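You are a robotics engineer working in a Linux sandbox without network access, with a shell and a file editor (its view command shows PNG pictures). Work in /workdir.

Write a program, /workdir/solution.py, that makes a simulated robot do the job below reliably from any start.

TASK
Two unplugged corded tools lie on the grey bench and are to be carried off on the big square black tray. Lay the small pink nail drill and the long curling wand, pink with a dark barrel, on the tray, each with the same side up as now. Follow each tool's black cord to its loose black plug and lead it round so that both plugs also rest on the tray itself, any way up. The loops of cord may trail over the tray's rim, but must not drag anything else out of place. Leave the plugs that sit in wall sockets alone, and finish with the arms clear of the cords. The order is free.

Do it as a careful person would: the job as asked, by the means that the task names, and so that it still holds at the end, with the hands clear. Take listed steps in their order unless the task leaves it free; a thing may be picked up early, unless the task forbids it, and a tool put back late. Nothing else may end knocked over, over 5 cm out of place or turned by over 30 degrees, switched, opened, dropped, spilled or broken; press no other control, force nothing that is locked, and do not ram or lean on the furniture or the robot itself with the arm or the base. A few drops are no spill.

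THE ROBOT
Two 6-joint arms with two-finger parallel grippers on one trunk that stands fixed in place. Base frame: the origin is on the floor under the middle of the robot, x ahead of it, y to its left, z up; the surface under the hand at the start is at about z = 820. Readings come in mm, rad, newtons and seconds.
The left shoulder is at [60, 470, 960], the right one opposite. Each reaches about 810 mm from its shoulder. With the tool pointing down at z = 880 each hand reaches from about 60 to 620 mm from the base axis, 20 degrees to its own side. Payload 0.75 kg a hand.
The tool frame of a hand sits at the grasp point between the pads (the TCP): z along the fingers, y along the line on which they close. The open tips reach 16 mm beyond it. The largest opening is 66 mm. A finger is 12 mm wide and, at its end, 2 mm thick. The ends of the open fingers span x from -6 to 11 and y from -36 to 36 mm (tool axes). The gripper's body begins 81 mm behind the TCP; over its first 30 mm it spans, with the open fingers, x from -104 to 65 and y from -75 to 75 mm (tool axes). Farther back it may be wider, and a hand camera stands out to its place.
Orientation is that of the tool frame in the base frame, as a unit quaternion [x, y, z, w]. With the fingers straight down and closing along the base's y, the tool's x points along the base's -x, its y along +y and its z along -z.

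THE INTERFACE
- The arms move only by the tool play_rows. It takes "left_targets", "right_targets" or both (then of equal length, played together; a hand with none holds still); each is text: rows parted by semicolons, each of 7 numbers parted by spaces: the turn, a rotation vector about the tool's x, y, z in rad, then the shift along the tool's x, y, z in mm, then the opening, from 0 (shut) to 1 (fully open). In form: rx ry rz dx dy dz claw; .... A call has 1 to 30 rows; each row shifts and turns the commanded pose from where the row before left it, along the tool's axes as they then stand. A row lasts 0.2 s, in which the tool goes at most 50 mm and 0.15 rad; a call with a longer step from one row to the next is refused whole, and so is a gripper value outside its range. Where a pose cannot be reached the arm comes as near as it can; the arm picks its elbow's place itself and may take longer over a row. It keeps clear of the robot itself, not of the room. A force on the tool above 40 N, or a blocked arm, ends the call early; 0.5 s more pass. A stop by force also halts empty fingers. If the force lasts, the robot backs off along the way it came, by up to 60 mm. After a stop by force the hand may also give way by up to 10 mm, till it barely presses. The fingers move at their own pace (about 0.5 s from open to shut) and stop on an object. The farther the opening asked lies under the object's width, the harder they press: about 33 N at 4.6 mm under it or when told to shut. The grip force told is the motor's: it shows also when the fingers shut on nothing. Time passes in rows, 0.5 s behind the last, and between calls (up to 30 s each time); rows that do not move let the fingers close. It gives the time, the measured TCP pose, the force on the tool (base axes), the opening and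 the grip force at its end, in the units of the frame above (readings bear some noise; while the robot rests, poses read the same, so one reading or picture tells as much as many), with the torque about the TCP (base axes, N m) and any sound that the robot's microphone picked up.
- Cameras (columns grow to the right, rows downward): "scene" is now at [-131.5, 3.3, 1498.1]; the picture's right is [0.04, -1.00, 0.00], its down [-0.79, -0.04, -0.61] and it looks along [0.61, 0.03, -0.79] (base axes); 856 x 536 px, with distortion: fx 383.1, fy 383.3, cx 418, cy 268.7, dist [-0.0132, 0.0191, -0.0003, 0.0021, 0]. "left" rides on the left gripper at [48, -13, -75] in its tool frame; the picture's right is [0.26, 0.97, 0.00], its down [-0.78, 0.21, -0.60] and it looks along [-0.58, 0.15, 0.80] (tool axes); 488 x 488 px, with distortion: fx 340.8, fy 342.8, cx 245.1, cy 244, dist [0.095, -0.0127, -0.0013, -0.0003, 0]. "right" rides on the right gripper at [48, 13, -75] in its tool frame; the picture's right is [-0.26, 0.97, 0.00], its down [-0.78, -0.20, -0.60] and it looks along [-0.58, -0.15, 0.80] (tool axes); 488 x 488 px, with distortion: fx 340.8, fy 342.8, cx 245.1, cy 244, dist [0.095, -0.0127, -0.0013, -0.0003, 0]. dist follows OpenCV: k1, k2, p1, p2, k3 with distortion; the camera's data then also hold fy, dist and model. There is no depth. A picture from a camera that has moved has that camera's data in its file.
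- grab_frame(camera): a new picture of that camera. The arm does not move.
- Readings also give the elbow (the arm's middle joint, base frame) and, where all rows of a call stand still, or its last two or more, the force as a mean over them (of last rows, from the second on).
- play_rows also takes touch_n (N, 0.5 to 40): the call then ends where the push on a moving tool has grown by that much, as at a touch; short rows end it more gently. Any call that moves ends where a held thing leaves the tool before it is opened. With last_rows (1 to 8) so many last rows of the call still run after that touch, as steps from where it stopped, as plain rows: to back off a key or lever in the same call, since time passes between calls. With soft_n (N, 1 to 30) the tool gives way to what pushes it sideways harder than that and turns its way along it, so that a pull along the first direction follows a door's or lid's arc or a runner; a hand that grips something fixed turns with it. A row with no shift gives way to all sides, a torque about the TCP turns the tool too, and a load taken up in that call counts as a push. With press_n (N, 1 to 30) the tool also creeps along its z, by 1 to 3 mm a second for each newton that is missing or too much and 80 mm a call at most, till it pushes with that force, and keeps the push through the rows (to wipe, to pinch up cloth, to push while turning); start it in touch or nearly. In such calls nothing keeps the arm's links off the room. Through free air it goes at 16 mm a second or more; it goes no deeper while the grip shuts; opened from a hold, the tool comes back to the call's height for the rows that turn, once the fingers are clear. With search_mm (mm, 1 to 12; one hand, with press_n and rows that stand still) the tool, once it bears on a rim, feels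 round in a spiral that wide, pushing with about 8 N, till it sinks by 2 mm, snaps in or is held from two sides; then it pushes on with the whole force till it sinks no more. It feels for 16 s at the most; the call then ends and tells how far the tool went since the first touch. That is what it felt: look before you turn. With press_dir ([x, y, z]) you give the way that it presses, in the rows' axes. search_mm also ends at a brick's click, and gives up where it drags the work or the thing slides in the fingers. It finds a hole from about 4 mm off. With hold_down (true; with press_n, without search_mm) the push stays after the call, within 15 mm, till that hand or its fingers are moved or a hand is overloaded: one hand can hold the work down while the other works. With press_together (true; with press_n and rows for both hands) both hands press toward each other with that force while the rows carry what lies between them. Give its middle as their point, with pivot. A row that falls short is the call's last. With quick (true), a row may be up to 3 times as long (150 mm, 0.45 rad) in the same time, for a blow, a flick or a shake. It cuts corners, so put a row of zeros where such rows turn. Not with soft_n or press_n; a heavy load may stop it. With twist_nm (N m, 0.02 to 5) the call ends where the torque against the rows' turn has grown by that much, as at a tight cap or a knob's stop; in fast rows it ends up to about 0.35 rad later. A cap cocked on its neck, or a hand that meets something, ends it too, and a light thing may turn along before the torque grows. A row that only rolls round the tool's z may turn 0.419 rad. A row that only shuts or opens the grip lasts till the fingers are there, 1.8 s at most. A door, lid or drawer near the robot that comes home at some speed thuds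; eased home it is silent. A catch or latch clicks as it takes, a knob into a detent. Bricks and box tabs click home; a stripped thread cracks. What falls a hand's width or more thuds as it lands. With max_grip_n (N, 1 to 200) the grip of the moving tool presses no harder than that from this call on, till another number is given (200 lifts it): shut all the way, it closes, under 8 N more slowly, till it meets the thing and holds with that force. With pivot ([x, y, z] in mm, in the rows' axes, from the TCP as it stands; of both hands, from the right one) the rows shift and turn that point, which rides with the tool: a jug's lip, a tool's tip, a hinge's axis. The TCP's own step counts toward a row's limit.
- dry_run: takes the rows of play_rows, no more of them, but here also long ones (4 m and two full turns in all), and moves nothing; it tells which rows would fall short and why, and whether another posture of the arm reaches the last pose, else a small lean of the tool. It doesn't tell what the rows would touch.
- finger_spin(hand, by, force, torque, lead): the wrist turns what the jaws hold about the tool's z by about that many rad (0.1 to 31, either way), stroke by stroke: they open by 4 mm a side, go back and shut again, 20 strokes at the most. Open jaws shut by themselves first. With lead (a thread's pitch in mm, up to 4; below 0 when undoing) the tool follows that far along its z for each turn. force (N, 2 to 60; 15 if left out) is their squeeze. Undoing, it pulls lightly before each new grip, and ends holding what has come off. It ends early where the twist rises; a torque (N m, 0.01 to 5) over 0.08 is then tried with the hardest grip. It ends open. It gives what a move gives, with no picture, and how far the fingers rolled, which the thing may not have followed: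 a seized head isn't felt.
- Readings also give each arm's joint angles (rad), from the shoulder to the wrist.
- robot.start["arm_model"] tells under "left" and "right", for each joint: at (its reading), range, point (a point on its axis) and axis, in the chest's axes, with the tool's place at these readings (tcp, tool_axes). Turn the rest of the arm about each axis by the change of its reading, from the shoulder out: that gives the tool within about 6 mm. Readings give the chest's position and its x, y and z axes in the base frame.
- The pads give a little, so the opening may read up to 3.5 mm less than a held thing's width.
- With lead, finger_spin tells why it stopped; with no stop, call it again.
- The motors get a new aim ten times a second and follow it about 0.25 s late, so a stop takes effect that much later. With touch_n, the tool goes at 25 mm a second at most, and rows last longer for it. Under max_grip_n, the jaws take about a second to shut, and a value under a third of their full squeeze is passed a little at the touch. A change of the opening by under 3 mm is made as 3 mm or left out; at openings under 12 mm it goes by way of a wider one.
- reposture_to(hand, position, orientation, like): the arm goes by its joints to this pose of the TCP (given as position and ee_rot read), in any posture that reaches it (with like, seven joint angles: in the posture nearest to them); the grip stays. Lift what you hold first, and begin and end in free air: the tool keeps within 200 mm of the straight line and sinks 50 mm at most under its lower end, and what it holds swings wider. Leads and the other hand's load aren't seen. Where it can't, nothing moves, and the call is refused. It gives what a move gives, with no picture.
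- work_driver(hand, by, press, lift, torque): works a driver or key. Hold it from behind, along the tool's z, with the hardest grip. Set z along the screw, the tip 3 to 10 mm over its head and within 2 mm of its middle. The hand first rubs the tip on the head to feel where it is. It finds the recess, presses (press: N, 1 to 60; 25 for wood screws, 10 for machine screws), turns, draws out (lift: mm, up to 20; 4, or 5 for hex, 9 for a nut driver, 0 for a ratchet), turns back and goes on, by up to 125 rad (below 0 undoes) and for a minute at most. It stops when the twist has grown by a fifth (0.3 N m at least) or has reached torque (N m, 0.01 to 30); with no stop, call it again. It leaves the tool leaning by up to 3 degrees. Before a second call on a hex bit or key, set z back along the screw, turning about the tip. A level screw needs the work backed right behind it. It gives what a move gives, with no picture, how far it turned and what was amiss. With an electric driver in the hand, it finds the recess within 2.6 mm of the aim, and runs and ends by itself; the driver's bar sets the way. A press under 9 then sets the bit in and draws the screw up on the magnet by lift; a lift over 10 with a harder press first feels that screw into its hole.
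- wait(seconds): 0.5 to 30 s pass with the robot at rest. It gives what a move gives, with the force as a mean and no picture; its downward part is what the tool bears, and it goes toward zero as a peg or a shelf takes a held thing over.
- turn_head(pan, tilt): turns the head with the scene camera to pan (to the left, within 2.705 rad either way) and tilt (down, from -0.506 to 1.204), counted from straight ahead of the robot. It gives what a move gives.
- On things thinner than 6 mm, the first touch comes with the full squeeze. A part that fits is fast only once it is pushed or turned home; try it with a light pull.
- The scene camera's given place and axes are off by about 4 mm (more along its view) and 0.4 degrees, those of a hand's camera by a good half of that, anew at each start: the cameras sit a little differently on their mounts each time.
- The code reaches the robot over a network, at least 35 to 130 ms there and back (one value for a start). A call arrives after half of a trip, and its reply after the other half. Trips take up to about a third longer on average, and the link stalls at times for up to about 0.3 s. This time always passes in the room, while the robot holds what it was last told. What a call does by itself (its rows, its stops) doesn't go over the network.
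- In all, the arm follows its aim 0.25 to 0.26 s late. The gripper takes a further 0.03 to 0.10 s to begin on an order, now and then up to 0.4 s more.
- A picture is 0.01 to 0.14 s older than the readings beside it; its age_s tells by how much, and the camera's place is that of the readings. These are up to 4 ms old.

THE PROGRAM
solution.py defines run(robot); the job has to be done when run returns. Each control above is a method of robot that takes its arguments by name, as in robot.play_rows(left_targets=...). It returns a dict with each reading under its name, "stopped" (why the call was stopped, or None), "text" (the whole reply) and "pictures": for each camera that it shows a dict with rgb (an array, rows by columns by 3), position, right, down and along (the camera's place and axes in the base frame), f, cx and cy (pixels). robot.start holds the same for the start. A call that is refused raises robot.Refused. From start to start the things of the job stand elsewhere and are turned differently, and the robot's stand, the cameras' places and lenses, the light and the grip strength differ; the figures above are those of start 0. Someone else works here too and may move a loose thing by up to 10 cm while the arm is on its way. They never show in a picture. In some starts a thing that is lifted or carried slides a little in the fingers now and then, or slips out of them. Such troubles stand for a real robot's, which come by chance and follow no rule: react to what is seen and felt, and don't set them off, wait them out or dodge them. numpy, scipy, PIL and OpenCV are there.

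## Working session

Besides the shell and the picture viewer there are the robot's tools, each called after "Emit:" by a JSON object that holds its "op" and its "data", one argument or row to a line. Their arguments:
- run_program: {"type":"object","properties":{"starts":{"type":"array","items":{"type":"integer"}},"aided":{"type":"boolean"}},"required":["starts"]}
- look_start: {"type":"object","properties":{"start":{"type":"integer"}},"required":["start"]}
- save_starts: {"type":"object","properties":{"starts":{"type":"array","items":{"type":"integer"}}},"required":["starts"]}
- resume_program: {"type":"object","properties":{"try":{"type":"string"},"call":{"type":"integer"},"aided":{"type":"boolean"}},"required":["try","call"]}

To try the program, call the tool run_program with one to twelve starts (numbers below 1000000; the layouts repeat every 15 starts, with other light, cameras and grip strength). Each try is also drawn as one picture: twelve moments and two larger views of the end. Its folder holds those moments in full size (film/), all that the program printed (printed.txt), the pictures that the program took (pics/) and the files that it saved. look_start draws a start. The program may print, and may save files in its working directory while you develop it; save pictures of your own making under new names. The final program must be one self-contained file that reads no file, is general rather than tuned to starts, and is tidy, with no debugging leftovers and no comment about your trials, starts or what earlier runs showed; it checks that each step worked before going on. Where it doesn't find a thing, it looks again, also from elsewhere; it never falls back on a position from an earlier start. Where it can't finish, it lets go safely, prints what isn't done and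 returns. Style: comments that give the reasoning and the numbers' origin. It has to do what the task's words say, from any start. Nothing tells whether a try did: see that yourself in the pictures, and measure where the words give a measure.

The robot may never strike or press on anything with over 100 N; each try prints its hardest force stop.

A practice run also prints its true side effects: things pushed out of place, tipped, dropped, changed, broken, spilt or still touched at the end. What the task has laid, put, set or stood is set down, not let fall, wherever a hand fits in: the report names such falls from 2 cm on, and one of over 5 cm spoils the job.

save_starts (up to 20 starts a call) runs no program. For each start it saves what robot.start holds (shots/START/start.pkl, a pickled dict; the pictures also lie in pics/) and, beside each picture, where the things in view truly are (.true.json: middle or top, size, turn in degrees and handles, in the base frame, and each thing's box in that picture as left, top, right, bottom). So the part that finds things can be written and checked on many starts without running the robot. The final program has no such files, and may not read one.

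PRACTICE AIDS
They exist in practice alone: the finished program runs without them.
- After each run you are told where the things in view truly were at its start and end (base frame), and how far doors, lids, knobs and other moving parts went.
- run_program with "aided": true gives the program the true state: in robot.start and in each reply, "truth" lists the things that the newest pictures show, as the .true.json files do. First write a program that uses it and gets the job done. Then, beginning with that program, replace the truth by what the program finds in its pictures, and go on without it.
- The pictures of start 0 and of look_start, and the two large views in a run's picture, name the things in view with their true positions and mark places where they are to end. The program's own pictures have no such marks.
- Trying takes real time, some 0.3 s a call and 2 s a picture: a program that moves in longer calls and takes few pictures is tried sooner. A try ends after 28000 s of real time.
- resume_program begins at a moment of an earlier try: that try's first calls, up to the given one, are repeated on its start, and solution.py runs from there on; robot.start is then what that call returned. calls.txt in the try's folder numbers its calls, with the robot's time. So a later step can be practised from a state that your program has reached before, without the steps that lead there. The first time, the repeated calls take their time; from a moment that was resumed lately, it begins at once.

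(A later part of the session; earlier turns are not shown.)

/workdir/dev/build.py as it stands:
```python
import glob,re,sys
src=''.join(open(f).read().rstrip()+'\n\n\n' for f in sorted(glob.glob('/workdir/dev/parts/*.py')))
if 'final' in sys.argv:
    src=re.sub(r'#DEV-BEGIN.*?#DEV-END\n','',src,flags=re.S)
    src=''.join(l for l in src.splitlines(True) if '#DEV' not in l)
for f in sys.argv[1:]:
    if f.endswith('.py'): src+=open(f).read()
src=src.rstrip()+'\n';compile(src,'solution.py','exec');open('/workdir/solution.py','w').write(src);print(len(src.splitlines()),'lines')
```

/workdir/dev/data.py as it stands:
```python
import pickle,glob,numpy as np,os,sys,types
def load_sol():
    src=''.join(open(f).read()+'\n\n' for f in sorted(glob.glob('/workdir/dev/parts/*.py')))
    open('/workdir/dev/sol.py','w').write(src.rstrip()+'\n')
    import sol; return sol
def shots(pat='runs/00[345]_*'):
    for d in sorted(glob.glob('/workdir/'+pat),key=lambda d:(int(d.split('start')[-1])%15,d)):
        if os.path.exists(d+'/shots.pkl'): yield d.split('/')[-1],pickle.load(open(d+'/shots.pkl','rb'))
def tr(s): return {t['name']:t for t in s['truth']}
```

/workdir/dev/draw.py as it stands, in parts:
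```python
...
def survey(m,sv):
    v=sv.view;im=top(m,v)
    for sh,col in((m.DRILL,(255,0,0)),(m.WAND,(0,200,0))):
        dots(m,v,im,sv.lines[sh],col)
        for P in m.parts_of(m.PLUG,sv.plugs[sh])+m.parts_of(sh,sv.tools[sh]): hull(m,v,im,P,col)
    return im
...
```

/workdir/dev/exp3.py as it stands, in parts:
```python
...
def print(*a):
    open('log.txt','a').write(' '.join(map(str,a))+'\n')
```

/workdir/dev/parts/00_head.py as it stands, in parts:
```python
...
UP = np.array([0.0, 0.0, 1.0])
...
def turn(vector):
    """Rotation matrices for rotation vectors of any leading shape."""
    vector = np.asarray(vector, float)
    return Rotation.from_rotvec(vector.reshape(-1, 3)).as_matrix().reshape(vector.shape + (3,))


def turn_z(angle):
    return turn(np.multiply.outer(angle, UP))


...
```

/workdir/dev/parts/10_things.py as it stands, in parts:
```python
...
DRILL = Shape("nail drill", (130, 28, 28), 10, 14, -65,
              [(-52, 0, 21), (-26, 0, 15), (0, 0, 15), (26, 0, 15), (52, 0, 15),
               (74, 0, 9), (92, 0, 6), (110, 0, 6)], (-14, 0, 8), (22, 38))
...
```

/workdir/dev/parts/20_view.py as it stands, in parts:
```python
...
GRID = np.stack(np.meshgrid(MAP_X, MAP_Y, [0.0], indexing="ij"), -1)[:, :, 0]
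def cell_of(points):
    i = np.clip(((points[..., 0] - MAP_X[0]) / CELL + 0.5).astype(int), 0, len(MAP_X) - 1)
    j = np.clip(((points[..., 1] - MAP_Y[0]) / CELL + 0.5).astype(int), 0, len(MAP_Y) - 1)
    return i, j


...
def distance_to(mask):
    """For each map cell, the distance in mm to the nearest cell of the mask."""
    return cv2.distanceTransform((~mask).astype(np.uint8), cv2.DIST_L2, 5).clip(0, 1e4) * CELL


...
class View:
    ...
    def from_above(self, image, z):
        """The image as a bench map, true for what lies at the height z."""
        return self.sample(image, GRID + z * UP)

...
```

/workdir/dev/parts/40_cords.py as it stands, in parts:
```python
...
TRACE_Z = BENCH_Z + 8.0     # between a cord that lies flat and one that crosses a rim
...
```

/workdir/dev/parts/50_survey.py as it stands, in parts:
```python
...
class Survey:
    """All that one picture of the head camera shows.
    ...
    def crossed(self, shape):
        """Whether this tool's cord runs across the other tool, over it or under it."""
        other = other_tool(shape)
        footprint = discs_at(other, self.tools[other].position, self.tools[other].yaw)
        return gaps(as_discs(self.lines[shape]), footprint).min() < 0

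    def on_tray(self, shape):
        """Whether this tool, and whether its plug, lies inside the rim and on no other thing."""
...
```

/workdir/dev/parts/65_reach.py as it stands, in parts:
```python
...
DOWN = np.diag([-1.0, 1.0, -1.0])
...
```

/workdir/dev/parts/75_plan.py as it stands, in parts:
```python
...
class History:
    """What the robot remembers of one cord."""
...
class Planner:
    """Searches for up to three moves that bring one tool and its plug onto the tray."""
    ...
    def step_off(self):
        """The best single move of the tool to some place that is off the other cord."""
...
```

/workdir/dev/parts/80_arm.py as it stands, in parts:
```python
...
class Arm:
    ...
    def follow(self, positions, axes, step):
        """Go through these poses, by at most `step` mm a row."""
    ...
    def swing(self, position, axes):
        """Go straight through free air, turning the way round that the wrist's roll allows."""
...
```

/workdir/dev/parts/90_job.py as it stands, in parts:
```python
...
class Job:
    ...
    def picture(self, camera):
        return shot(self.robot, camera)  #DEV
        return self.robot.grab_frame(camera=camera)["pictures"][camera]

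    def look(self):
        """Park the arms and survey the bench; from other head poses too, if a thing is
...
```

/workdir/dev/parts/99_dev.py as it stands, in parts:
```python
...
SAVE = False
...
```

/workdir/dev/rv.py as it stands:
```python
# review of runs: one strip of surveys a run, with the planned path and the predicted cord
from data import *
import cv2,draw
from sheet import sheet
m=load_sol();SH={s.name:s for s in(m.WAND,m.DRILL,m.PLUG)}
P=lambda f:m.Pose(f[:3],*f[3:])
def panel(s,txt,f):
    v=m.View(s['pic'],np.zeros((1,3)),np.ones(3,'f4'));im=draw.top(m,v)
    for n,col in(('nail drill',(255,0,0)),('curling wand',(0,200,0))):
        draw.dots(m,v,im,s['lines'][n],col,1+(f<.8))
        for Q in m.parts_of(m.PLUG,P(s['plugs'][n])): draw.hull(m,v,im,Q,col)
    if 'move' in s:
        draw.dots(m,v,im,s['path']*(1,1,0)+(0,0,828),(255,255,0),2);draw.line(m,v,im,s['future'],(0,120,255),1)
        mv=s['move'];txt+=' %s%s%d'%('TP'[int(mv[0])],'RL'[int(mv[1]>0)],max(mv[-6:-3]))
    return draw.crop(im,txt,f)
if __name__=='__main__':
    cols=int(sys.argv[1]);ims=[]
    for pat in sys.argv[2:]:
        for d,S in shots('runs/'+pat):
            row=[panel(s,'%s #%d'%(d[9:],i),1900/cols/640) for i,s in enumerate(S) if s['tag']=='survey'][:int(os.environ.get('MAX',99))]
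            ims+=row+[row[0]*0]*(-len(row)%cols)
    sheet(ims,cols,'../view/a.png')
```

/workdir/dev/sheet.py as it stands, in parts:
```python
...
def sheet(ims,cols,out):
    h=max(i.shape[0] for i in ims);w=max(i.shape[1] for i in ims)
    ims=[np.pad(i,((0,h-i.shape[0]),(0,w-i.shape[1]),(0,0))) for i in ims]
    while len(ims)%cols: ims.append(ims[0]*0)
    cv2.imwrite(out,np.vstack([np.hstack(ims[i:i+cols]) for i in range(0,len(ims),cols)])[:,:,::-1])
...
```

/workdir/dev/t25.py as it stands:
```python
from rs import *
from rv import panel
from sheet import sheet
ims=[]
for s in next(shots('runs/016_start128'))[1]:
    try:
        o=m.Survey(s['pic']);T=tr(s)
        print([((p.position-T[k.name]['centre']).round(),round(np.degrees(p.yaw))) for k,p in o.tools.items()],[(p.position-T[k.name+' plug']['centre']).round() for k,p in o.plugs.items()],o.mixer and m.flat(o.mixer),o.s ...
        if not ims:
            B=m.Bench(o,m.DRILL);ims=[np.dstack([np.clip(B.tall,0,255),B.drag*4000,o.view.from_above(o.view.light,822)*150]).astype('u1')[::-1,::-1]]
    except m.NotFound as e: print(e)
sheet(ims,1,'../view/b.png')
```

View /workdir/start0/pics/000_scene.png

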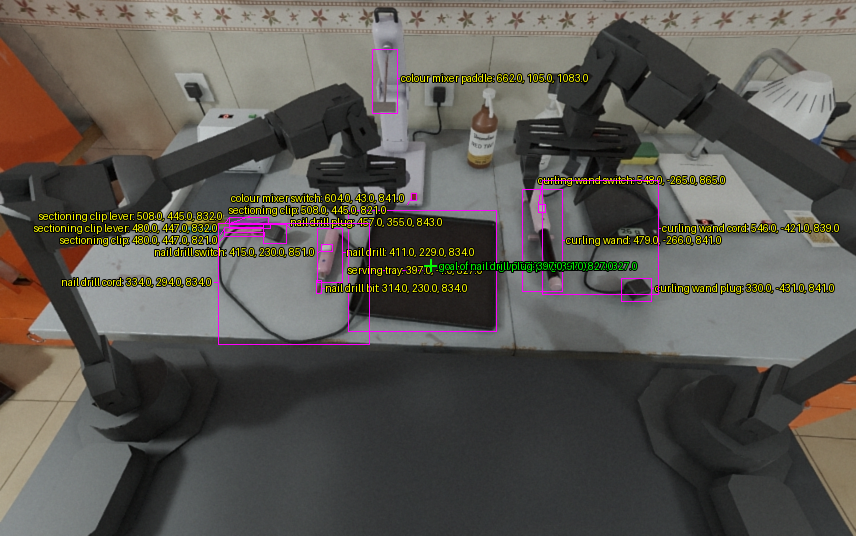

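```bash
cd /workdir/dev; cat rs.py why.py draw.py sheet.py; cat > t27.py <<'E'
from rs import *
import time
S=pickle.load(open('/workdir/runs/016_start129/shots.pkl','rb'))
V=[s for s in S if s['tag']=='survey']
print(len(V))
s=V[1];sv=m.Survey(s['pic'],{k:s['expected'][k.name] for k in(m.WAND,m.DRILL)})
print(sv.on_tray(m.WAND),sv.on_tray(m.DRILL),sv.crossed(m.DRILL),sv.crossed(m.WAND))
t=time.time();P=m.Planner(sv,m.WAND,m.History(),np.random.default_rng(0));print(P.step_off(),time.time()-t)
E
python t27.py; python t25.py
```

```text
# rebuild a Survey from a saved shot without tracing again
import os;os.environ['OMP_NUM_THREADS']=os.environ['OPENBLAS_NUM_THREADS']='1'
from data import *
from rv import m,SH,P
import cv2;cv2.setNumThreads(1)
np.set_printoptions(precision=2,suppress=True,linewidth=200)
def survey(s):
    o=m.Survey.__new__(m.Survey);G=m.GRID
    o.view=v=m.View(s['pic'],G[(G[...,0]>260)&(G[...,0]<700)&(abs(G[...,1])<540)][::13]+820*m.UP);o.find_boxes()
    o.tools={SH[k]:P(f) for k,f in s['tools'].items()};o.plugs={SH[k]:P(f) for k,f in s['plugs'].items()};o.lines={SH[k]:f for k,f in s['lines'].items()}
    o.covered=np.max([cv2.dilate(v.mask(m.parts_of(k,p)),np.ones((3,3))) for k,p in o.tools.items()],0)
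    return o
def again(s): return m.Survey(s['pic'],{SH[k]:v for k,v in s['expected'].items()},{SH[k]:P(v) for k,v in s['sighted'].items()},s['missed'])
import sys,linecache,collections,numpy as np
def why(m,P,plan,least=.3):
    """cost of a plan by source line"""
    acc=collections.OrderedDict()
    def val(fr):
        L=fr.f_locals
        if fr.f_code.co_name=='advance': return float(L['futures'].cost[0])
        return float(np.ravel(L['cost'])[0]) if 'cost' in L else 0.
    def tracer(fr,ev,arg):
        if fr.f_code.co_name not in('advance','hand_cost','goal_cost','final_cost','resting_cost','release_cost'): return None
        st=[val(fr),fr.f_lineno]
        def local(fr,ev,arg):
            v=val(fr) if ev=='line' or fr.f_code.co_name=='advance' else float(np.ravel(arg)[0])
            src=linecache.getline(fr.f_code.co_filename,st[1]).strip()
            if np.isfinite(v):
                if v!=st[0] and '_cost(' not in src:
                    k=(step,fr.f_code.co_name[:4]+':'+(src.split('=',1)[-1].strip()[:34] if ev=='line' else 'rest'));acc[k]=acc.get(k,0)+v-st[0]
                st[0]=v
            st[1]=fr.f_lineno;return local
        return local
    f=P.now.take([0]);sys.settrace(tracer)
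    for step,mv in enumerate(plan): P.advance(f,int(mv[0]),mv[None])
    step=9;t=P.total(f);sys.settrace(None)
    return '%.1f miss %s '%(t[0],P.missing(f)[0])+'; '.join('%d %s=%.1f'%(k[0],k[1],v) for k,v in acc.items() if abs(v)>least)
import cv2,numpy as np
def px(m,P): return np.stack([(m.MAP_Y[-1]-P[...,1])/2,(m.MAP_X[-1]-P[...,0])/2],-1).round().astype(np.int32)
def top(m,v):
    im=np.dstack([v.from_above(v.lens['rgb'][...,k],m.TRACE_Z) for k in range(3)])[::-1,::-1]
    return (255*(im/255)**.6).astype('u1').copy()
def dots(m,v,im,P,col,r=2):
    for p in px(m,v.at_height(P,m.TRACE_Z)): cv2.circle(im,tuple(map(int,p)),r,col,-1)
def line(m,v,im,P,col,t=1): cv2.polylines(im,[px(m,v.at_height(P,m.TRACE_Z))],False,col,t,cv2.LINE_AA)
def hull(m,v,im,P,col): cv2.polylines(im,[cv2.convexHull(px(m,v.at_height(P,m.TRACE_Z)))],True,col,1)
def survey(m,sv):
    v=sv.view;im=top(m,v)
    for sh,col in((m.DRILL,(255,0,0)),(m.WAND,(0,200,0))):
        dots(m,v,im,sv.lines[sh],col)
        for P in m.parts_of(m.PLUG,sv.plugs[sh])+m.parts_of(sh,sv.tools[sh]): hull(m,v,im,P,col)
    return im
def crop(im,txt,f=1):
    im=im[30:400,60:700].copy();cv2.putText(im,txt,(5,22),0,.65,(255,0,0),2)
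    return cv2.resize(im,None,fx=f,fy=f,interpolation=cv2.INTER_AREA)
def plan(m,sv,P,plan,im):
    f=P.now.take([0]);v=sv.view
    for k,mv in enumerate(plan):
        e=int(mv[0]);col=(255,0,0) if k==len(plan)-1 else (0,120,255) if k==0 else (0,200,0)
        p,_=m.hand_paths(P.bench,P.shapes[e],f.places[:,e],f.yaws[:,e],mv[None],count=20);dots(m,v,im,p[0]*(1,1,0)+(0,0,828),col,2)
        P.advance(f,e,mv[None]);line(m,v,im,np.vstack([f.root,f.nodes()[0]]),col,2)
        for Q in m.parts_of(P.shapes[e],m.Pose(f.places[0,e],f.yaws[0,e])): hull(m,v,im,Q,(255,255,0))
    return f
import pickle,cv2,numpy as np,sys
def sheet(ims,cols,out):
    h=max(i.shape[0] for i in ims);w=max(i.shape[1] for i in ims)
    ims=[np.pad(i,((0,h-i.shape[0]),(0,w-i.shape[1]),(0,0))) for i in ims]
    while len(ims)%cols: ims.append(ims[0]*0)
    cv2.imwrite(out,np.vstack([np.hstack(ims[i:i+cols]) for i in range(0,len(ims),cols)])[:,:,::-1])
if __name__=='__main__':
    S=pickle.load(open(sys.argv[1],'rb'))
    for side in('left','right'):
        sheet([s['pic']['rgb'] for s in S if s['cam']==side],4,f'view/{side}.png')
    sheet([cv2.resize(s['pic']['rgb'],None,fx=2,fy=2,interpolation=cv2.INTER_CUBIC) for s in S if s['cam']=='scene'][:1],1,'view/scene.png')
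5
[True, np.False_] [np.False_, np.False_] False False
[[   0.     -1.      1.      0.      0.      0.09   -0.02    0.    484.55 -103.      2.33   62.     62.     62.      0.      0.     -0.  ]] 3.5740103721618652
[(array([78., -7.,  4.]), -182), (array([-10.,  -4.,   0.]), -12)] [array([-6., -5.,  9.]), array([-3., -7.,  7.])] [732. 146. 820.   0.   0.   0.] [ 579.25 -427.25  820.     -0.01    0.      0.  ] 201.0 pairs [(-27.8, [456.0, -300.0], [610.0, 330.0]), (-21.4, [45
[(array([79., -7.,  4.]), -181), (array([-10.,  -5.,   0.]), -11)] [array([-6., -7.,  9.]), array([-4., -7.,  8.])] [730. 146. 820.   0.   0.   0.] [ 580.38 -428.    820.     -0.01    0.      0.  ] 201.0 pairs [(-28.2, [456.0, -304.0], [610.0, 328.0]), (-20.2, [45
[(array([78., -7.,  4.]), -182), (array([-9., -4.,  0.]), -11)] [array([-6., -5.,  9.]), array([-5., -8.,  9.])] [732. 146. 820.   0.   0.   0.] [ 580.   -427.25  820.     -0.      0.      0.  ] 201.0 pairs [(-27.3, [458.0, -300.0], [610.0, 332.0]), (-20.3, [33
[(array([79., -6.,  4.]), 178), (array([-10.,  -3.,   0.]), -11)] [array([-6., -4.,  9.]), array([-3., -5.,  7.])] [730. 148. 820.   0.   0.   0.] [ 580.   -426.12  820.     -0.      0.      0.  ] 201.0 pairs [(-25.9, [456.0, -300.0], [610.0, 330.0]), (-20.0, [45
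```

```bash
cd /workdir/dev; python rv.py 3 '012_start49'; cat ../runs/012_start49/log.txt | grep -v '^    ' | head -40; grep -l . ../runs/*start{4,19,49}/shots.pkl
```

```text
pairs [(-32.3, [344.0, -322.0], [608.0, 244.0]), (-26.6, [264.0, -148.0], [608.0, 244.0]), (-24.5, [406.0, -282.0], [608.0, 244.0])]
SURVEY 0 ('curl', 0, 0, 260) ('nail', 0, 0, 328)
  attempt [(5.1, [0, 1])]
PLAN curling wand 5.11 
close 3 curling wand [-5.8 -0.4 -1.5] 0.00 0.00 match 0.96
close 4 curling wand [ 3.  -6.3 -1.5] -0.01 0.00 match 0.95
tray shift [0. 0. 0.] 0.00
pairs [(-28.7, [346.0, -326.0], [606.0, 242.0]), (-15.8, [280.0, -148.0], [606.0, 242.0]), (-12.4, [346.0, -326.0], [578.0, 504.0])]
SURVEY 6 ('curl', 1, 0, 268) ('nail', 0, 0, 328)
  attempt [(3.2, [1])]
PLAN curling wand 3.21 
close 7 plug [-4.9 -5.3 -8.8] 0.12 -0.06 match 0.81
close 8 plug [ 4.8 -6.7 -3.8] 0.00 -0.09 match 0.86
tray shift [-1. -1.  0.] 0.00
pairs [(-29.7, [350.0, -84.0], [606.0, 242.0]), (-14.8, [280.0, -146.0], [606.0, 242.0]), (-14.4, [424.0, -170.0], [606.0, 242.0])]
SURVEY 10 ('curl', 1, 1, 264) ('nail', 0, 0, 328)
  attempt [(10.8, [0, 1, 0])]
  attempt [(9.3, [0, 1, 0])]
  attempt [(9.3, [0, 1, 0])]
PLAN nail drill 9.25 
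close 11 nail drill [ -7.7 -12.7   1.5] -0.00 0.00 match 0.90
close 12 nail drill [3.  4.7 0.5] 0.00 0.00 match 0.90
tray shift [-1.  0.  0.] 0.00
pairs [(-29.9, [350.0, -84.0], [608.0, 244.0]), (-14.6, [236.0, -242.0], [608.0, 244.0]), (-14.5, [282.0, -146.0], [608.0, 244.0])]
SURVEY 14 ('curl', 1, 1, 264) ('nail', 0, 0, 284)
  attempt [(7.3, [1, 0])]
  attempt [(6.9, [1, 0])]
PLAN nail drill 6.87 
close 15 plug [-0.1 -6.3  0. ] 0.08 0.00 match 0.93
close 16 plug [1.3 3.7 0. ] 0.00 0.03 match 0.87
tray shift [-1.  0.  0.] -0.01
pairs [(-29.2, [348.0, -86.0], [520.0, 68.0]), (-17.0, [348.0, -86.0], [446.0, 136.0]), (-14.2, [280.0, -146.0], [520.0, 68.0])]
SURVEY 18 ('curl', 1, 1, 260) ('nail', 0, 1, 276)
  attempt [(5.2, [0])]
  attempt [(5.1, [0])]
PLAN nail drill 5.08 
close 19 nail drill [-9.8 -8.1  2. ] -0.00 0.00 match 0.88
close 20 nail drill [-0.9  4.3  1. ] 0.00 0.00 match 0.88
tray shift [-1.  0.  0.] 0.00
pairs [(-28.8, [348.0, -84.0], [528.0, 72.0]), (-13.7, [280.0, -146.0], [528.0, 72.0]), (-13.7, [236.0, -242.0], [528.0, 72.0])]
../runs/004_start4/shots.pkl
../runs/008_start4/shots.pkl
../runs/005_start19/shots.pkl
../runs/012_start49/shots.pkl
```

View /workdir/view/a.png

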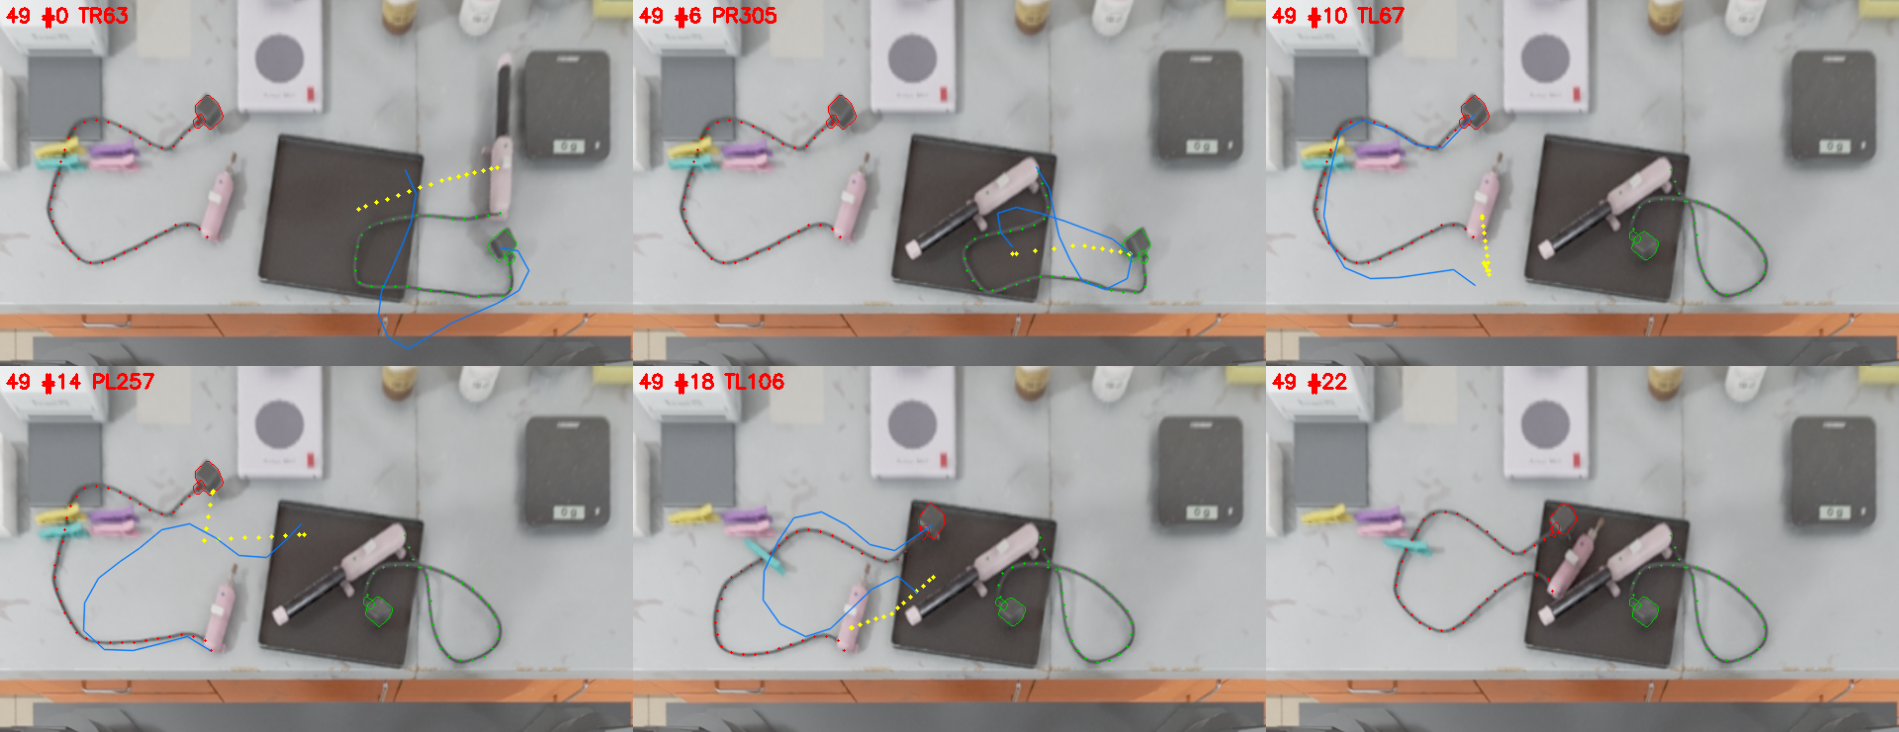

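```bash
cd /workdir/dev; cat > x2.py <<'E'
def run(robot):
    global SAVE; SAVE = True
    job = Job(robot); job.look()
    v = job.survey.view
    g = (v.from_above(v.gaudy, TRACE_Z) > .5) & (GRID[...,1] > 350) & (GRID[...,1] < 720) & (GRID[...,0] > 400) & (GRID[...,0] < 620)
    line = job.survey.lines[DRILL]
    c = line[distance_to(g)[cell_of(line)].argmin()]
    print(c)
    arm = job.arms[1]
    for yaw, pitch, d in ((0, -0.1, 40), (0, -0.55, 60), (1.2, 0., 30), (-1.2, 0, 30), (2.6, 0, 30)):
        axes = turn_z(yaw) @ turn((0, pitch, 0)) @ DOWN
        p = c - axes[:, 2] * d + 15 * UP
        try:
            arm.swing(p + 60 * UP, axes); arm.follow([p], [axes], 20)
            job.picture('left')
            arm.follow([p + 60 * UP], [axes], 20)
        except Stopped as e: print(e)
E
python build.py x2.py
```

```text
1933 lines
```

Emit:
{"op": "run_program", "data": {
  "starts": [4],
  "aided": true
}}

```text
start 4: the program ran to its end; ended at 40 s after 27 calls; force stops 0; side effects: none; picture: runs/018_start4/film.png
truly, at the start (base frame, mm): nail drill middle [444.0, 230.0, 834.0], turned -18.0 degrees; serving tray middle [418.0, -17.0, 827.0], turned 171.0 degrees; curling wand middle [566.0, -336.0, 841.0], turned 88.0 degrees; curling wand plug middle [355.0, -335.0, 841.0], turned -47.0 degrees; nail drill plug middle [611.0, 242.0, 841.0], turned -133.0 degrees; curling wand cord middle [331.0, -199.0, 838.0]; curling wand switch middle [497.0, -334.0, 865.0], turned to -12.0 degrees (shut -12.0, open 12.0); nail drill switch middle [441.0, 230.0, 851.0], turned to -12.0 degrees (shut -12.0, open 12.0); nail drill bit middle [537.0, 199.0, 834.0], turned to -0.0 degrees (shut 0.0, open 360.0); colour mixer switch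 middle [654.0, 43.0, 841.0], turned to -12.0 degrees (shut -12.0, open 12.0); colour mixer paddle middle [712.0, 105.0, 1083.0], turned to 0.0 degrees (shut 0.0, open 360.0); colour scale tare button middle [554.0, -530.0, 839.0], slid to -0.0 (shut 0.0, open 2.0); colour scale middle [640.0, -475.0, 829.0], turned -90.0 degrees; nail drill cord middle [475.0, 440.0, 827.0]; red tint pump middle [812.0, -135.0, 1023.0], slid to -0.0 (shut 0.0, open 14.0); developer pump middle [812.0, -295.0, 1023.0], slid to -0.0 (shut 0.0, open 14.0)
truly, at the end (base frame, mm): nail drill middle [444.0, 230.0, 834.0], turned -18.0 degrees; serving tray middle [418.0, -17.0, 827.0], turned 171.0 degrees; curling wand middle [566.0, -336.0, 841.0], turned 88.0 degrees; curling wand plug middle [355.0, -335.0, 841.0], turned -47.0 degrees; nail drill plug middle [611.0, 242.0, 841.0], turned -133.0 degrees; sectioning clip lever middle [530.0, 555.0, 832.0], turned to -0.0 degrees (shut 0.0, open 30.0); sectioning clip lever middle [558.0, 555.0, 832.0], turned to -0.0 degrees (shut 0.0, open 30.0); sectioning clip middle [530.0, 555.0, 821.0], turned -92.0 degrees; sectioning clip middle [558.0, 555.0, 822.0], turned -85.0 degrees; sectioning clip lever middle [530.0, 445.0, 832.0], turned to -0.0 degrees (shut 0.0, open 30.0); sectioning clip lever middle [558.0, 445.0, 832.0], turned to -0.0 degrees (shut 0.0, open 30.0); sectioning clip middle [530.0, 445.0, 821.0], turned -93.0 degrees; sectioning clip middle [558.0, 445.0, 821.0], turned -91.0 degrees; nail drill cord middle [475.0, 440.0, 827.0]; clip tray middle [610.0, 710.0, 835.0], turned -90.0 degrees; top colour drawer middle [462.0, 550.0, 675.0], slid to 0.0 (shut 0.0, open 340.0)
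truly, parts that move: curling wand switch turns from -12 (shut) to 12 (open) degrees: -12 at the start, -12 to -12 on the way, -12 at the end; nail drill switch turns from -12 (shut) to 12 (open) degrees: -12 at the start, -12 to -12 on the way, -12 at the end; nail drill bit turns from 0 (shut) to 360 (open) degrees: -0 at the start, -0 to -0 on the way, -0 at the end; colour mixer switch turns from -12 (shut) to 12 (open) degrees: -12 at the start, -12 to -12 on the way, -12 at the end; colour mixer paddle turns from 0 (shut) to 360 (open) degrees: 0 at the start, 0 to 0 on the way, 0 at the end; colour scale tare button slides from 0 (shut) to 2 (open) mm: -0 at the start, -0 to -0 on the way, -0 at the end; red tint pump slides from 0 (shut) to 14 (open) mm: -0 at the start, -0 to -0 on the way, -0 at the end; developer pump slides from 0 (shut) to 14 (open) mm: -0 at the start, -0 to -0 on the way, -0 at the end
[536. 552. 828.]
```

```bash
cd /workdir/dev; python - <<'E'
from data import *
from sheet import sheet
import cv2
S=next(shots('runs/018_start4'))[1]
ims=[cv2.resize(s['pic']['rgb'],None,fx=1.3,fy=1.3,interpolation=cv2.INTER_CUBIC) for s in S if s['cam']=='left'][1:]
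sheet(ims,3,'../view/a.png')
E
python build.py
```

```text
1914 lines
```

View /workdir/view/a.png

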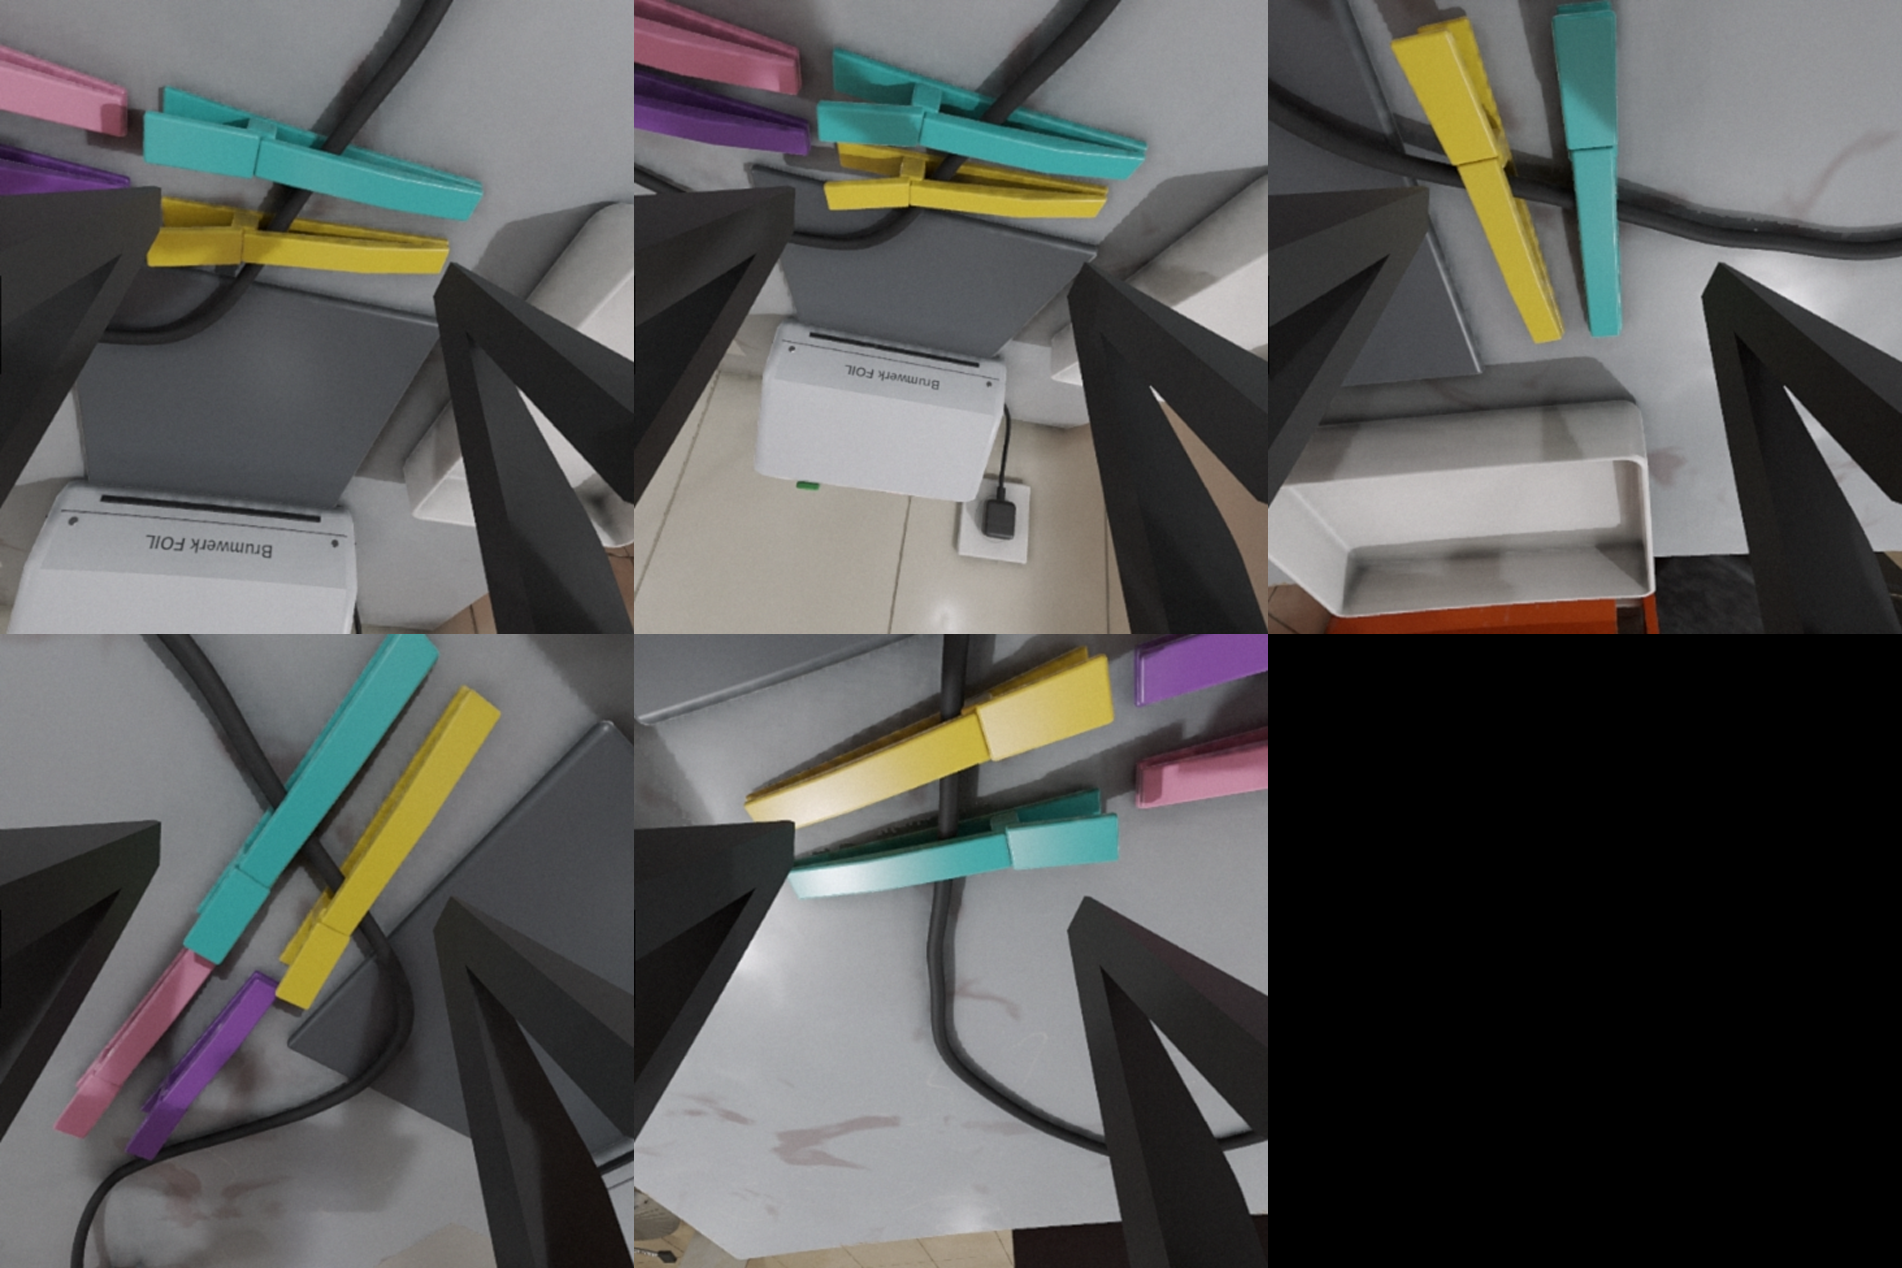

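```bash
cd /workdir/dev; python - <<'E'
from data import *
for p in ('004_start4','005_start19','007_start4','008_start4','012_start49'):
  for d,S in shots('runs/'+p):
    print(d);last=None
    for i,s in enumerate(S):
        if s['cam']!='scene' or not s.get('truth'): continue
        c=sorted((round(t['centre'][0]),round(t['centre'][1]),round(t['centre'][2]),round(t['yaw'])) for t in s['truth'] if t['name']=='sectioning clip')
        T=tr(s);c=(c,[np.round(T[k]['centre']).tolist() for k in('nail drill','nail drill plug') if k in T])
        if c!=last: print('  ',i,s.get('tag'),c)
        last=c
E
python rv.py 3 '008_start4'
```

```text
004_start4
   0 park ([(530, 445, 821, -93), (530, 555, 821, -92), (558, 445, 821, -91)], [[444.0, 230.0, 834.0], [611.0, 242.0, 841.0]])
   5 over curling wand ([(530, 445, 821, -93), (530, 555, 821, -92)], [[444.0, 230.0, 834.0], [611.0, 242.0, 841.0]])
   7 after curling wand ([(530, 445, 821, -93), (530, 555, 821, -92), (558, 445, 821, -91), (558, 555, 822, -85)], [[444.0, 230.0, 834.0], [611.0, 242.0, 841.0]])
   12 over nail drill ([], [[320.0, 6.0, 873.0], [611.0, 242.0, 841.0]])
   14 after nail drill ([(478, 465, 821, -37), (536, 417, 821, -97), (558, 445, 821, -91), (558, 553, 821, -86)], [[323.0, 12.0, 857.0], [611.0, 242.0, 841.0]])
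   19 over curling wand plug ([(478, 465, 821, -37)], [[323.0, 11.0, 857.0], [611.0, 242.0, 841.0]])
   21 after curling wand plug ([(478, 465, 821, -37), (536, 417, 821, -97), (558, 445, 821, -91), (558, 553, 821, -86)], [[324.0, 11.0, 857.0], [611.0, 242.0, 841.0]])
   26 over nail drill plug ([(530, 341, 821, -94), (546, 379, 821, -90)], [[324.0, 11.0, 857.0], [420.0, 74.0, 880.0]])
   28 after nail drill plug ([(538, 345, 822, -89), (551, 382, 821, -86), (558, 553, 821, -86), (561, 427, 821, -86)], [[319.0, 12.0, 857.0], [416.0, 79.0, 845.0]])
005_start19
   0 park ([(530, 445, 821, -93), (530, 555, 821, -92), (558, 445, 821, -91)], [[444.0, 230.0, 834.0], [611.0, 242.0, 841.0]])
   5 over nail drill plug ([(474, 377, 833, -52)], [[444.0, 230.0, 834.0], [334.0, 96.0, 881.0]])
   7 after nail drill plug ([(483, 388, 834, -47), (529, 441, 821, -91), (558, 445, 821, -91)], [[444.0, 230.0, 834.0], [329.0, 91.0, 845.0]])
   12 over curling wand ([(483, 388, 834, -47), (529, 441, 821, -91)], [[444.0, 230.0, 834.0], [329.0, 91.0, 845.0]])
   14 after curling wand ([(483, 388, 834, -47), (529, 441, 821, -91), (556, 547, 821, -91), (558, 445, 821, -91)], [[444.0, 230.0, 834.0], [329.0, 91.0, 845.0]])
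   19 over nail drill ([], [[367.0, 27.0, 871.0], [305.0, 29.0, 850.0]])
   21 after nail drill ([(499, 364, 826, -101), (529, 441, 821, -91), (556, 547, 821, -91), (558, 445, 821, -91)], [[366.0, 23.0, 845.0], [302.0, 31.0, 851.0]])
   26 over curling wand plug ([(499, 364, 826, -101), (529, 441, 821, -91)], [[367.0, 23.0, 844.0], [302.0, 31.0, 851.0]])
   28 after curling wand plug ([(499, 364, 826, -101), (529, 441, 821, -91), (556, 547, 821, -91), (558, 445, 821, -91)], [[367.0, 22.0, 844.0], [302.0, 31.0, 851.0]])
008_start4
   0 survey ([(530, 445, 821, -93), (530, 555, 821, -92), (558, 445, 821, -91)], [[444.0, 230.0, 834.0], [611.0, 242.0, 841.0]])
   5  ([(530, 445, 821, -93), (530, 555, 821, -92)], [[444.0, 230.0, 834.0], [611.0, 242.0, 841.0]])
   6 survey ([(530, 445, 821, -93), (530, 555, 821, -92), (558, 445, 821, -91), (558, 555, 822, -85)], [[444.0, 230.0, 834.0], [611.0, 242.0, 841.0]])
   9  ([(530, 445, 821, -93), (530, 555, 821, -92)], [[444.0, 230.0, 834.0], [611.0, 242.0, 841.0]])
   10 survey ([(530, 445, 821, -93), (530, 555, 821, -92), (558, 445, 821, -91), (558, 555, 822, -85)], [[444.0, 230.0, 834.0], [611.0, 242.0, 841.0]])
   13  ([(525, 550, 821, -89), (530, 445, 821, -93), (558, 445, 821, -91)], [[411.0, 251.0, 877.0], [611.0, 242.0, 841.0]])
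   14 survey ([(525, 550, 821, -89), (530, 445, 821, -93), (558, 445, 821, -91), (558, 555, 821, -85)], [[412.0, 250.0, 834.0], [611.0, 242.0, 841.0]])
   17  ([(460, 378, 822, -139)], [[412.0, 250.0, 834.0], [485.0, 64.0, 899.0]])
   18 survey ([(469, 411, 821, -130), (530, 445, 821, -93), (557, 555, 821, -86), (558, 445, 821, -91)], [[412.0, 250.0, 834.0], [481.0, 69.0, 845.0]])
   21  ([(481, 395, 822, -107), (530, 445, 821, -93)], [[419.0, 61.0, 889.0], [482.0, 71.0, 845.0]])
   22 survey ([(481, 394, 822, -106), (530, 445, 821, -93), (557, 555, 821, -86), (558, 445, 821, -91)], [[420.0, 58.0, 839.0], [482.0, 71.0, 845.0]])
012_start49
   0 survey ([(530, 445, 821, -93), (530, 555, 821, -92), (558, 445, 821, -91)], [[444.0, 230.0, 834.0], [611.0, 242.0, 841.0]])
   5  ([(530, 445, 821, -93), (530, 555, 821, -92)], [[444.0, 230.0, 834.0], [611.0, 242.0, 841.0]])
   6 survey ([(530, 445, 821, -93), (530, 555, 821, -92), (558, 445, 821, -91), (558, 555, 822, -85)], [[444.0, 230.0, 834.0], [611.0, 242.0, 841.0]])
   9  ([(530, 445, 821, -93), (530, 555, 821, -92)], [[444.0, 230.0, 834.0], [611.0, 242.0, 841.0]])
   10 survey ([(530, 445, 821, -93), (530, 555, 821, -92), (558, 445, 821, -91), (558, 555, 822, -85)], [[444.0, 230.0, 834.0], [611.0, 242.0, 841.0]])
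   13  ([(525, 548, 821, -88), (530, 445, 821, -93), (558, 445, 821, -91)], [[353.0, 225.0, 885.0], [611.0, 242.0, 841.0]])
   14 survey ([(525, 548, 822, -88), (530, 445, 821, -93), (557, 554, 821, -86), (558, 445, 821, -91)], [[353.0, 225.0, 834.0], [611.0, 242.0, 841.0]])
   17  ([(473, 405, 822, -132)], [[353.0, 225.0, 834.0], [519.0, 61.0, 905.0]])
   18 survey ([(479, 410, 821, -130), (530, 441, 821, -92), (557, 554, 821, -87), (558, 445, 821, -91)], [[353.0, 225.0, 834.0], [519.0, 65.0, 845.0]])
   21  ([(498, 391, 822, -104)], [[452.0, 52.0, 885.0], [519.0, 67.0, 845.0]])
   22 survey ([(498, 390, 822, -104), (530, 441, 821, -92), (557, 554, 821, -87), (558, 445, 821, -91)], [[452.0, 50.0, 838.0], [519.0, 67.0, 845.0]])
```

View /workdir/view/a.png

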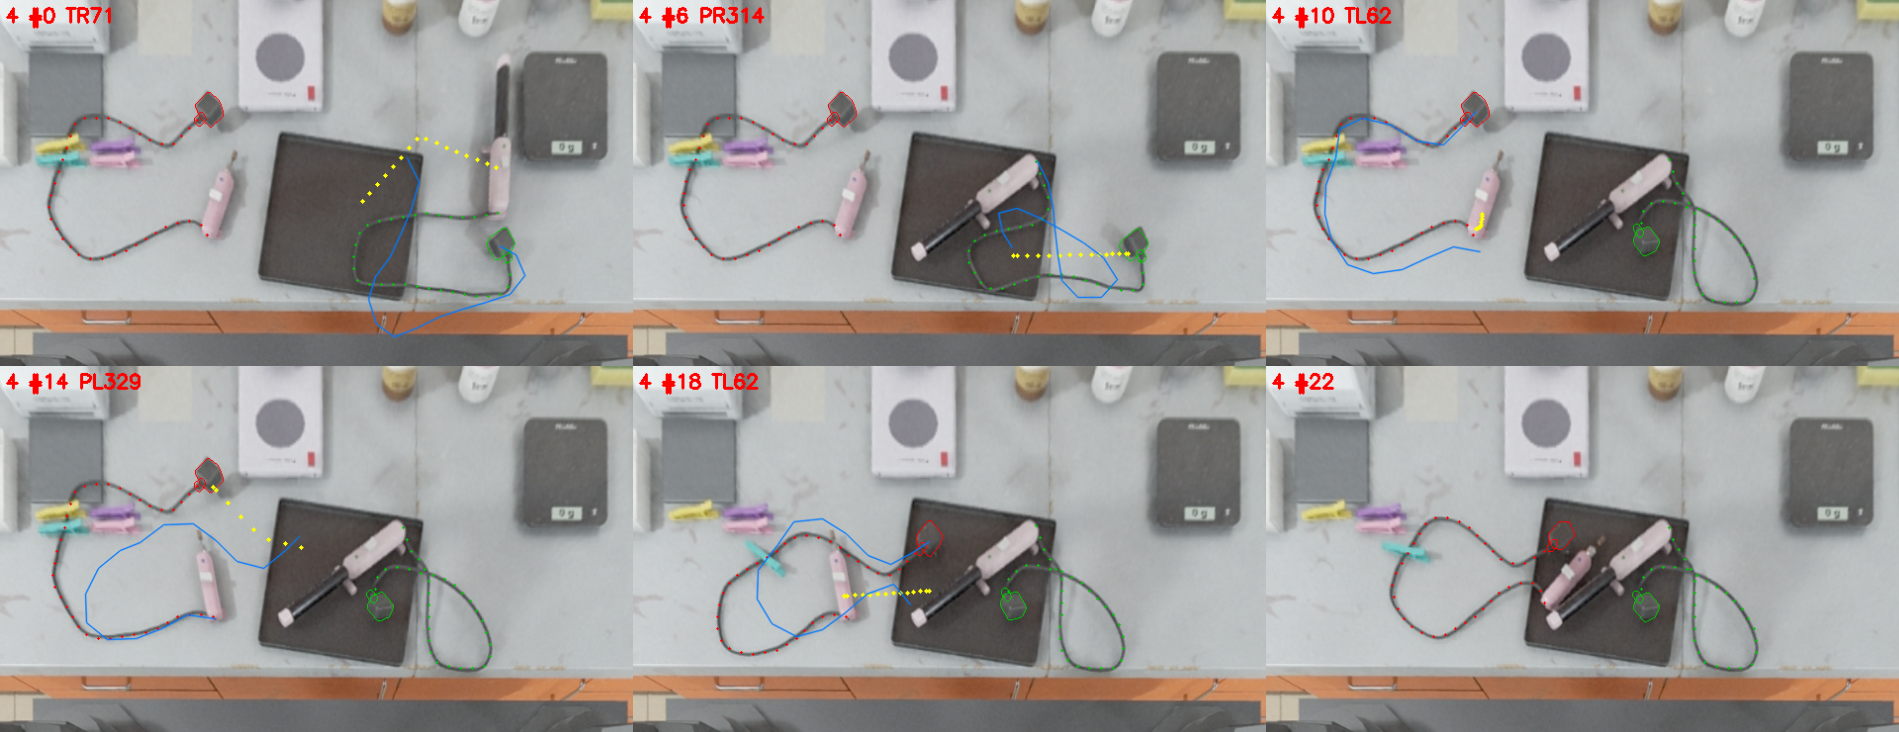

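```bash
cd /workdir/dev; python - <<'E'
from data import *
S=next(shots('runs/018_start4'))[1]
for t in S[-1]['truth']:
    if 'clip' in t['name']: print(t)
import cv2
from sheet import sheet
L=[s['pic']['rgb'] for s in S if s['cam']=='left'][1:]
sheet([cv2.resize(L[1][20:190,120:410],None,fx=3.2,fy=3.2,interpolation=cv2.INTER_CUBIC),cv2.resize(L[4][0:220,80:380],None,fx=3,fy=3,interpolation=cv2.INTER_CUBIC)],2,'../view/a.png')
E
tail -8 ../runs/012_start49/calls.txt; cat x1.py | head -40
```

```text
{'name': 'sectioning clip lever', 'centre': [530.0, 555.0, 832.0], 'handles': [[529.0, 511.0, 841.0]], 'moves': 'turns', 'axis': [1.0, -0.03, 0.0], 'pivot': [529.0, 533.0, 831.0], 'now': -0.0, 'shut_open': [0.0, 30.0]}
{'name': 'sectioning clip lever', 'centre': [558.0, 555.0, 832.0], 'handles': [[562.0, 511.0, 841.0]], 'moves': 'turns', 'axis': [1.0, 0.09, 0.01], 'pivot': [560.0, 533.0, 831.0], 'now': -0.0, 'shut_open': [0.0, 30.0]}
{'name': 'sectioning clip', 'centre': [530.0, 555.0, 821.0], 'size': [100.0, 13.0, 3.0], 'yaw': -92.0, 'tilt': 0, 'foot_top_z': [820.0, 823.0]}
{'name': 'sectioning clip', 'centre': [558.0, 555.0, 822.0], 'size': [100.0, 13.0, 3.0], 'yaw': -85.0, 'tilt': 0, 'foot_top_z': [820.0, 823.0]}
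{'name': 'sectioning clip lever', 'centre': [530.0, 445.0, 832.0], 'handles': [[528.0, 401.0, 841.0]], 'moves': 'turns', 'axis': [1.0, -0.05, 0.0], 'pivot': [529.0, 423.0, 831.0], 'now': -0.0, 'shut_open': [0.0, 30.0]}
{'name': 'sectioning clip lever', 'centre': [558.0, 445.0, 832.0], 'handles': [[558.0, 401.0, 841.0]], 'moves': 'turns', 'axis': [1.0, -0.01, 0.0], 'pivot': [558.0, 423.0, 831.0], 'now': -0.0, 'shut_open': [0.0, 30.0]}
{'name': 'sectioning clip', 'centre': [530.0, 445.0, 821.0], 'size': [100.0, 13.0, 3.0], 'yaw': -93.0, 'tilt': 0, 'foot_top_z': [820.0, 823.0]}
{'name': 'sectioning clip', 'centre': [558.0, 445.0, 821.0], 'size': [100.0, 13.0, 3.0], 'yaw': -91.0, 'tilt': 0, 'foot_top_z': [820.0, 823.0]}
{'name': 'clip tray', 'centre': [610.0, 710.0, 835.0], 'size': [130.0, 180.0, 30.0], 'yaw': -90.0, 'tilt': 0, 'foot_top_z': [820.0, 850.0]}
82 285.1 s grab_frame
83 286.3 s play_rows
84 287.7 s play_rows
85 288.8 s play_rows
86 290.8 s play_rows
87 293.6 s play_rows
88 294.6 s turn_head
89 294.7 s grab_frame
def run(robot):
    global SAVE; SAVE = True
    arm = Arm(robot, 1); arm.opening = 0.0
    shot(robot, 'scene')
    move = np.array([1,1,1,0,0,-0.03,-0.08,0.08,470.43,139.74,-1.5,78.07,80.36,62.24,-29.47,132.62,0.8])
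    yaw = heading(arm.axes[:, 0])
    bench = SimpleNamespace(survey=SimpleNamespace(tray=Pose((399, 112, 820), 0.157)))
    ps, ax = hand_paths(bench, PLUG, np.array([[277., 176, 850]]), np.array([yaw]), move[None], spacing=15)
    ps, ax = ps[0], ax[0]
    note(yaw, ax[0], arm.axes)
    for k in range(1, len(ps) - 3, 4):
        arm.follow(ps[k:k + 4], ax[k:k + 4], 25); shot(robot, 'scene')
```

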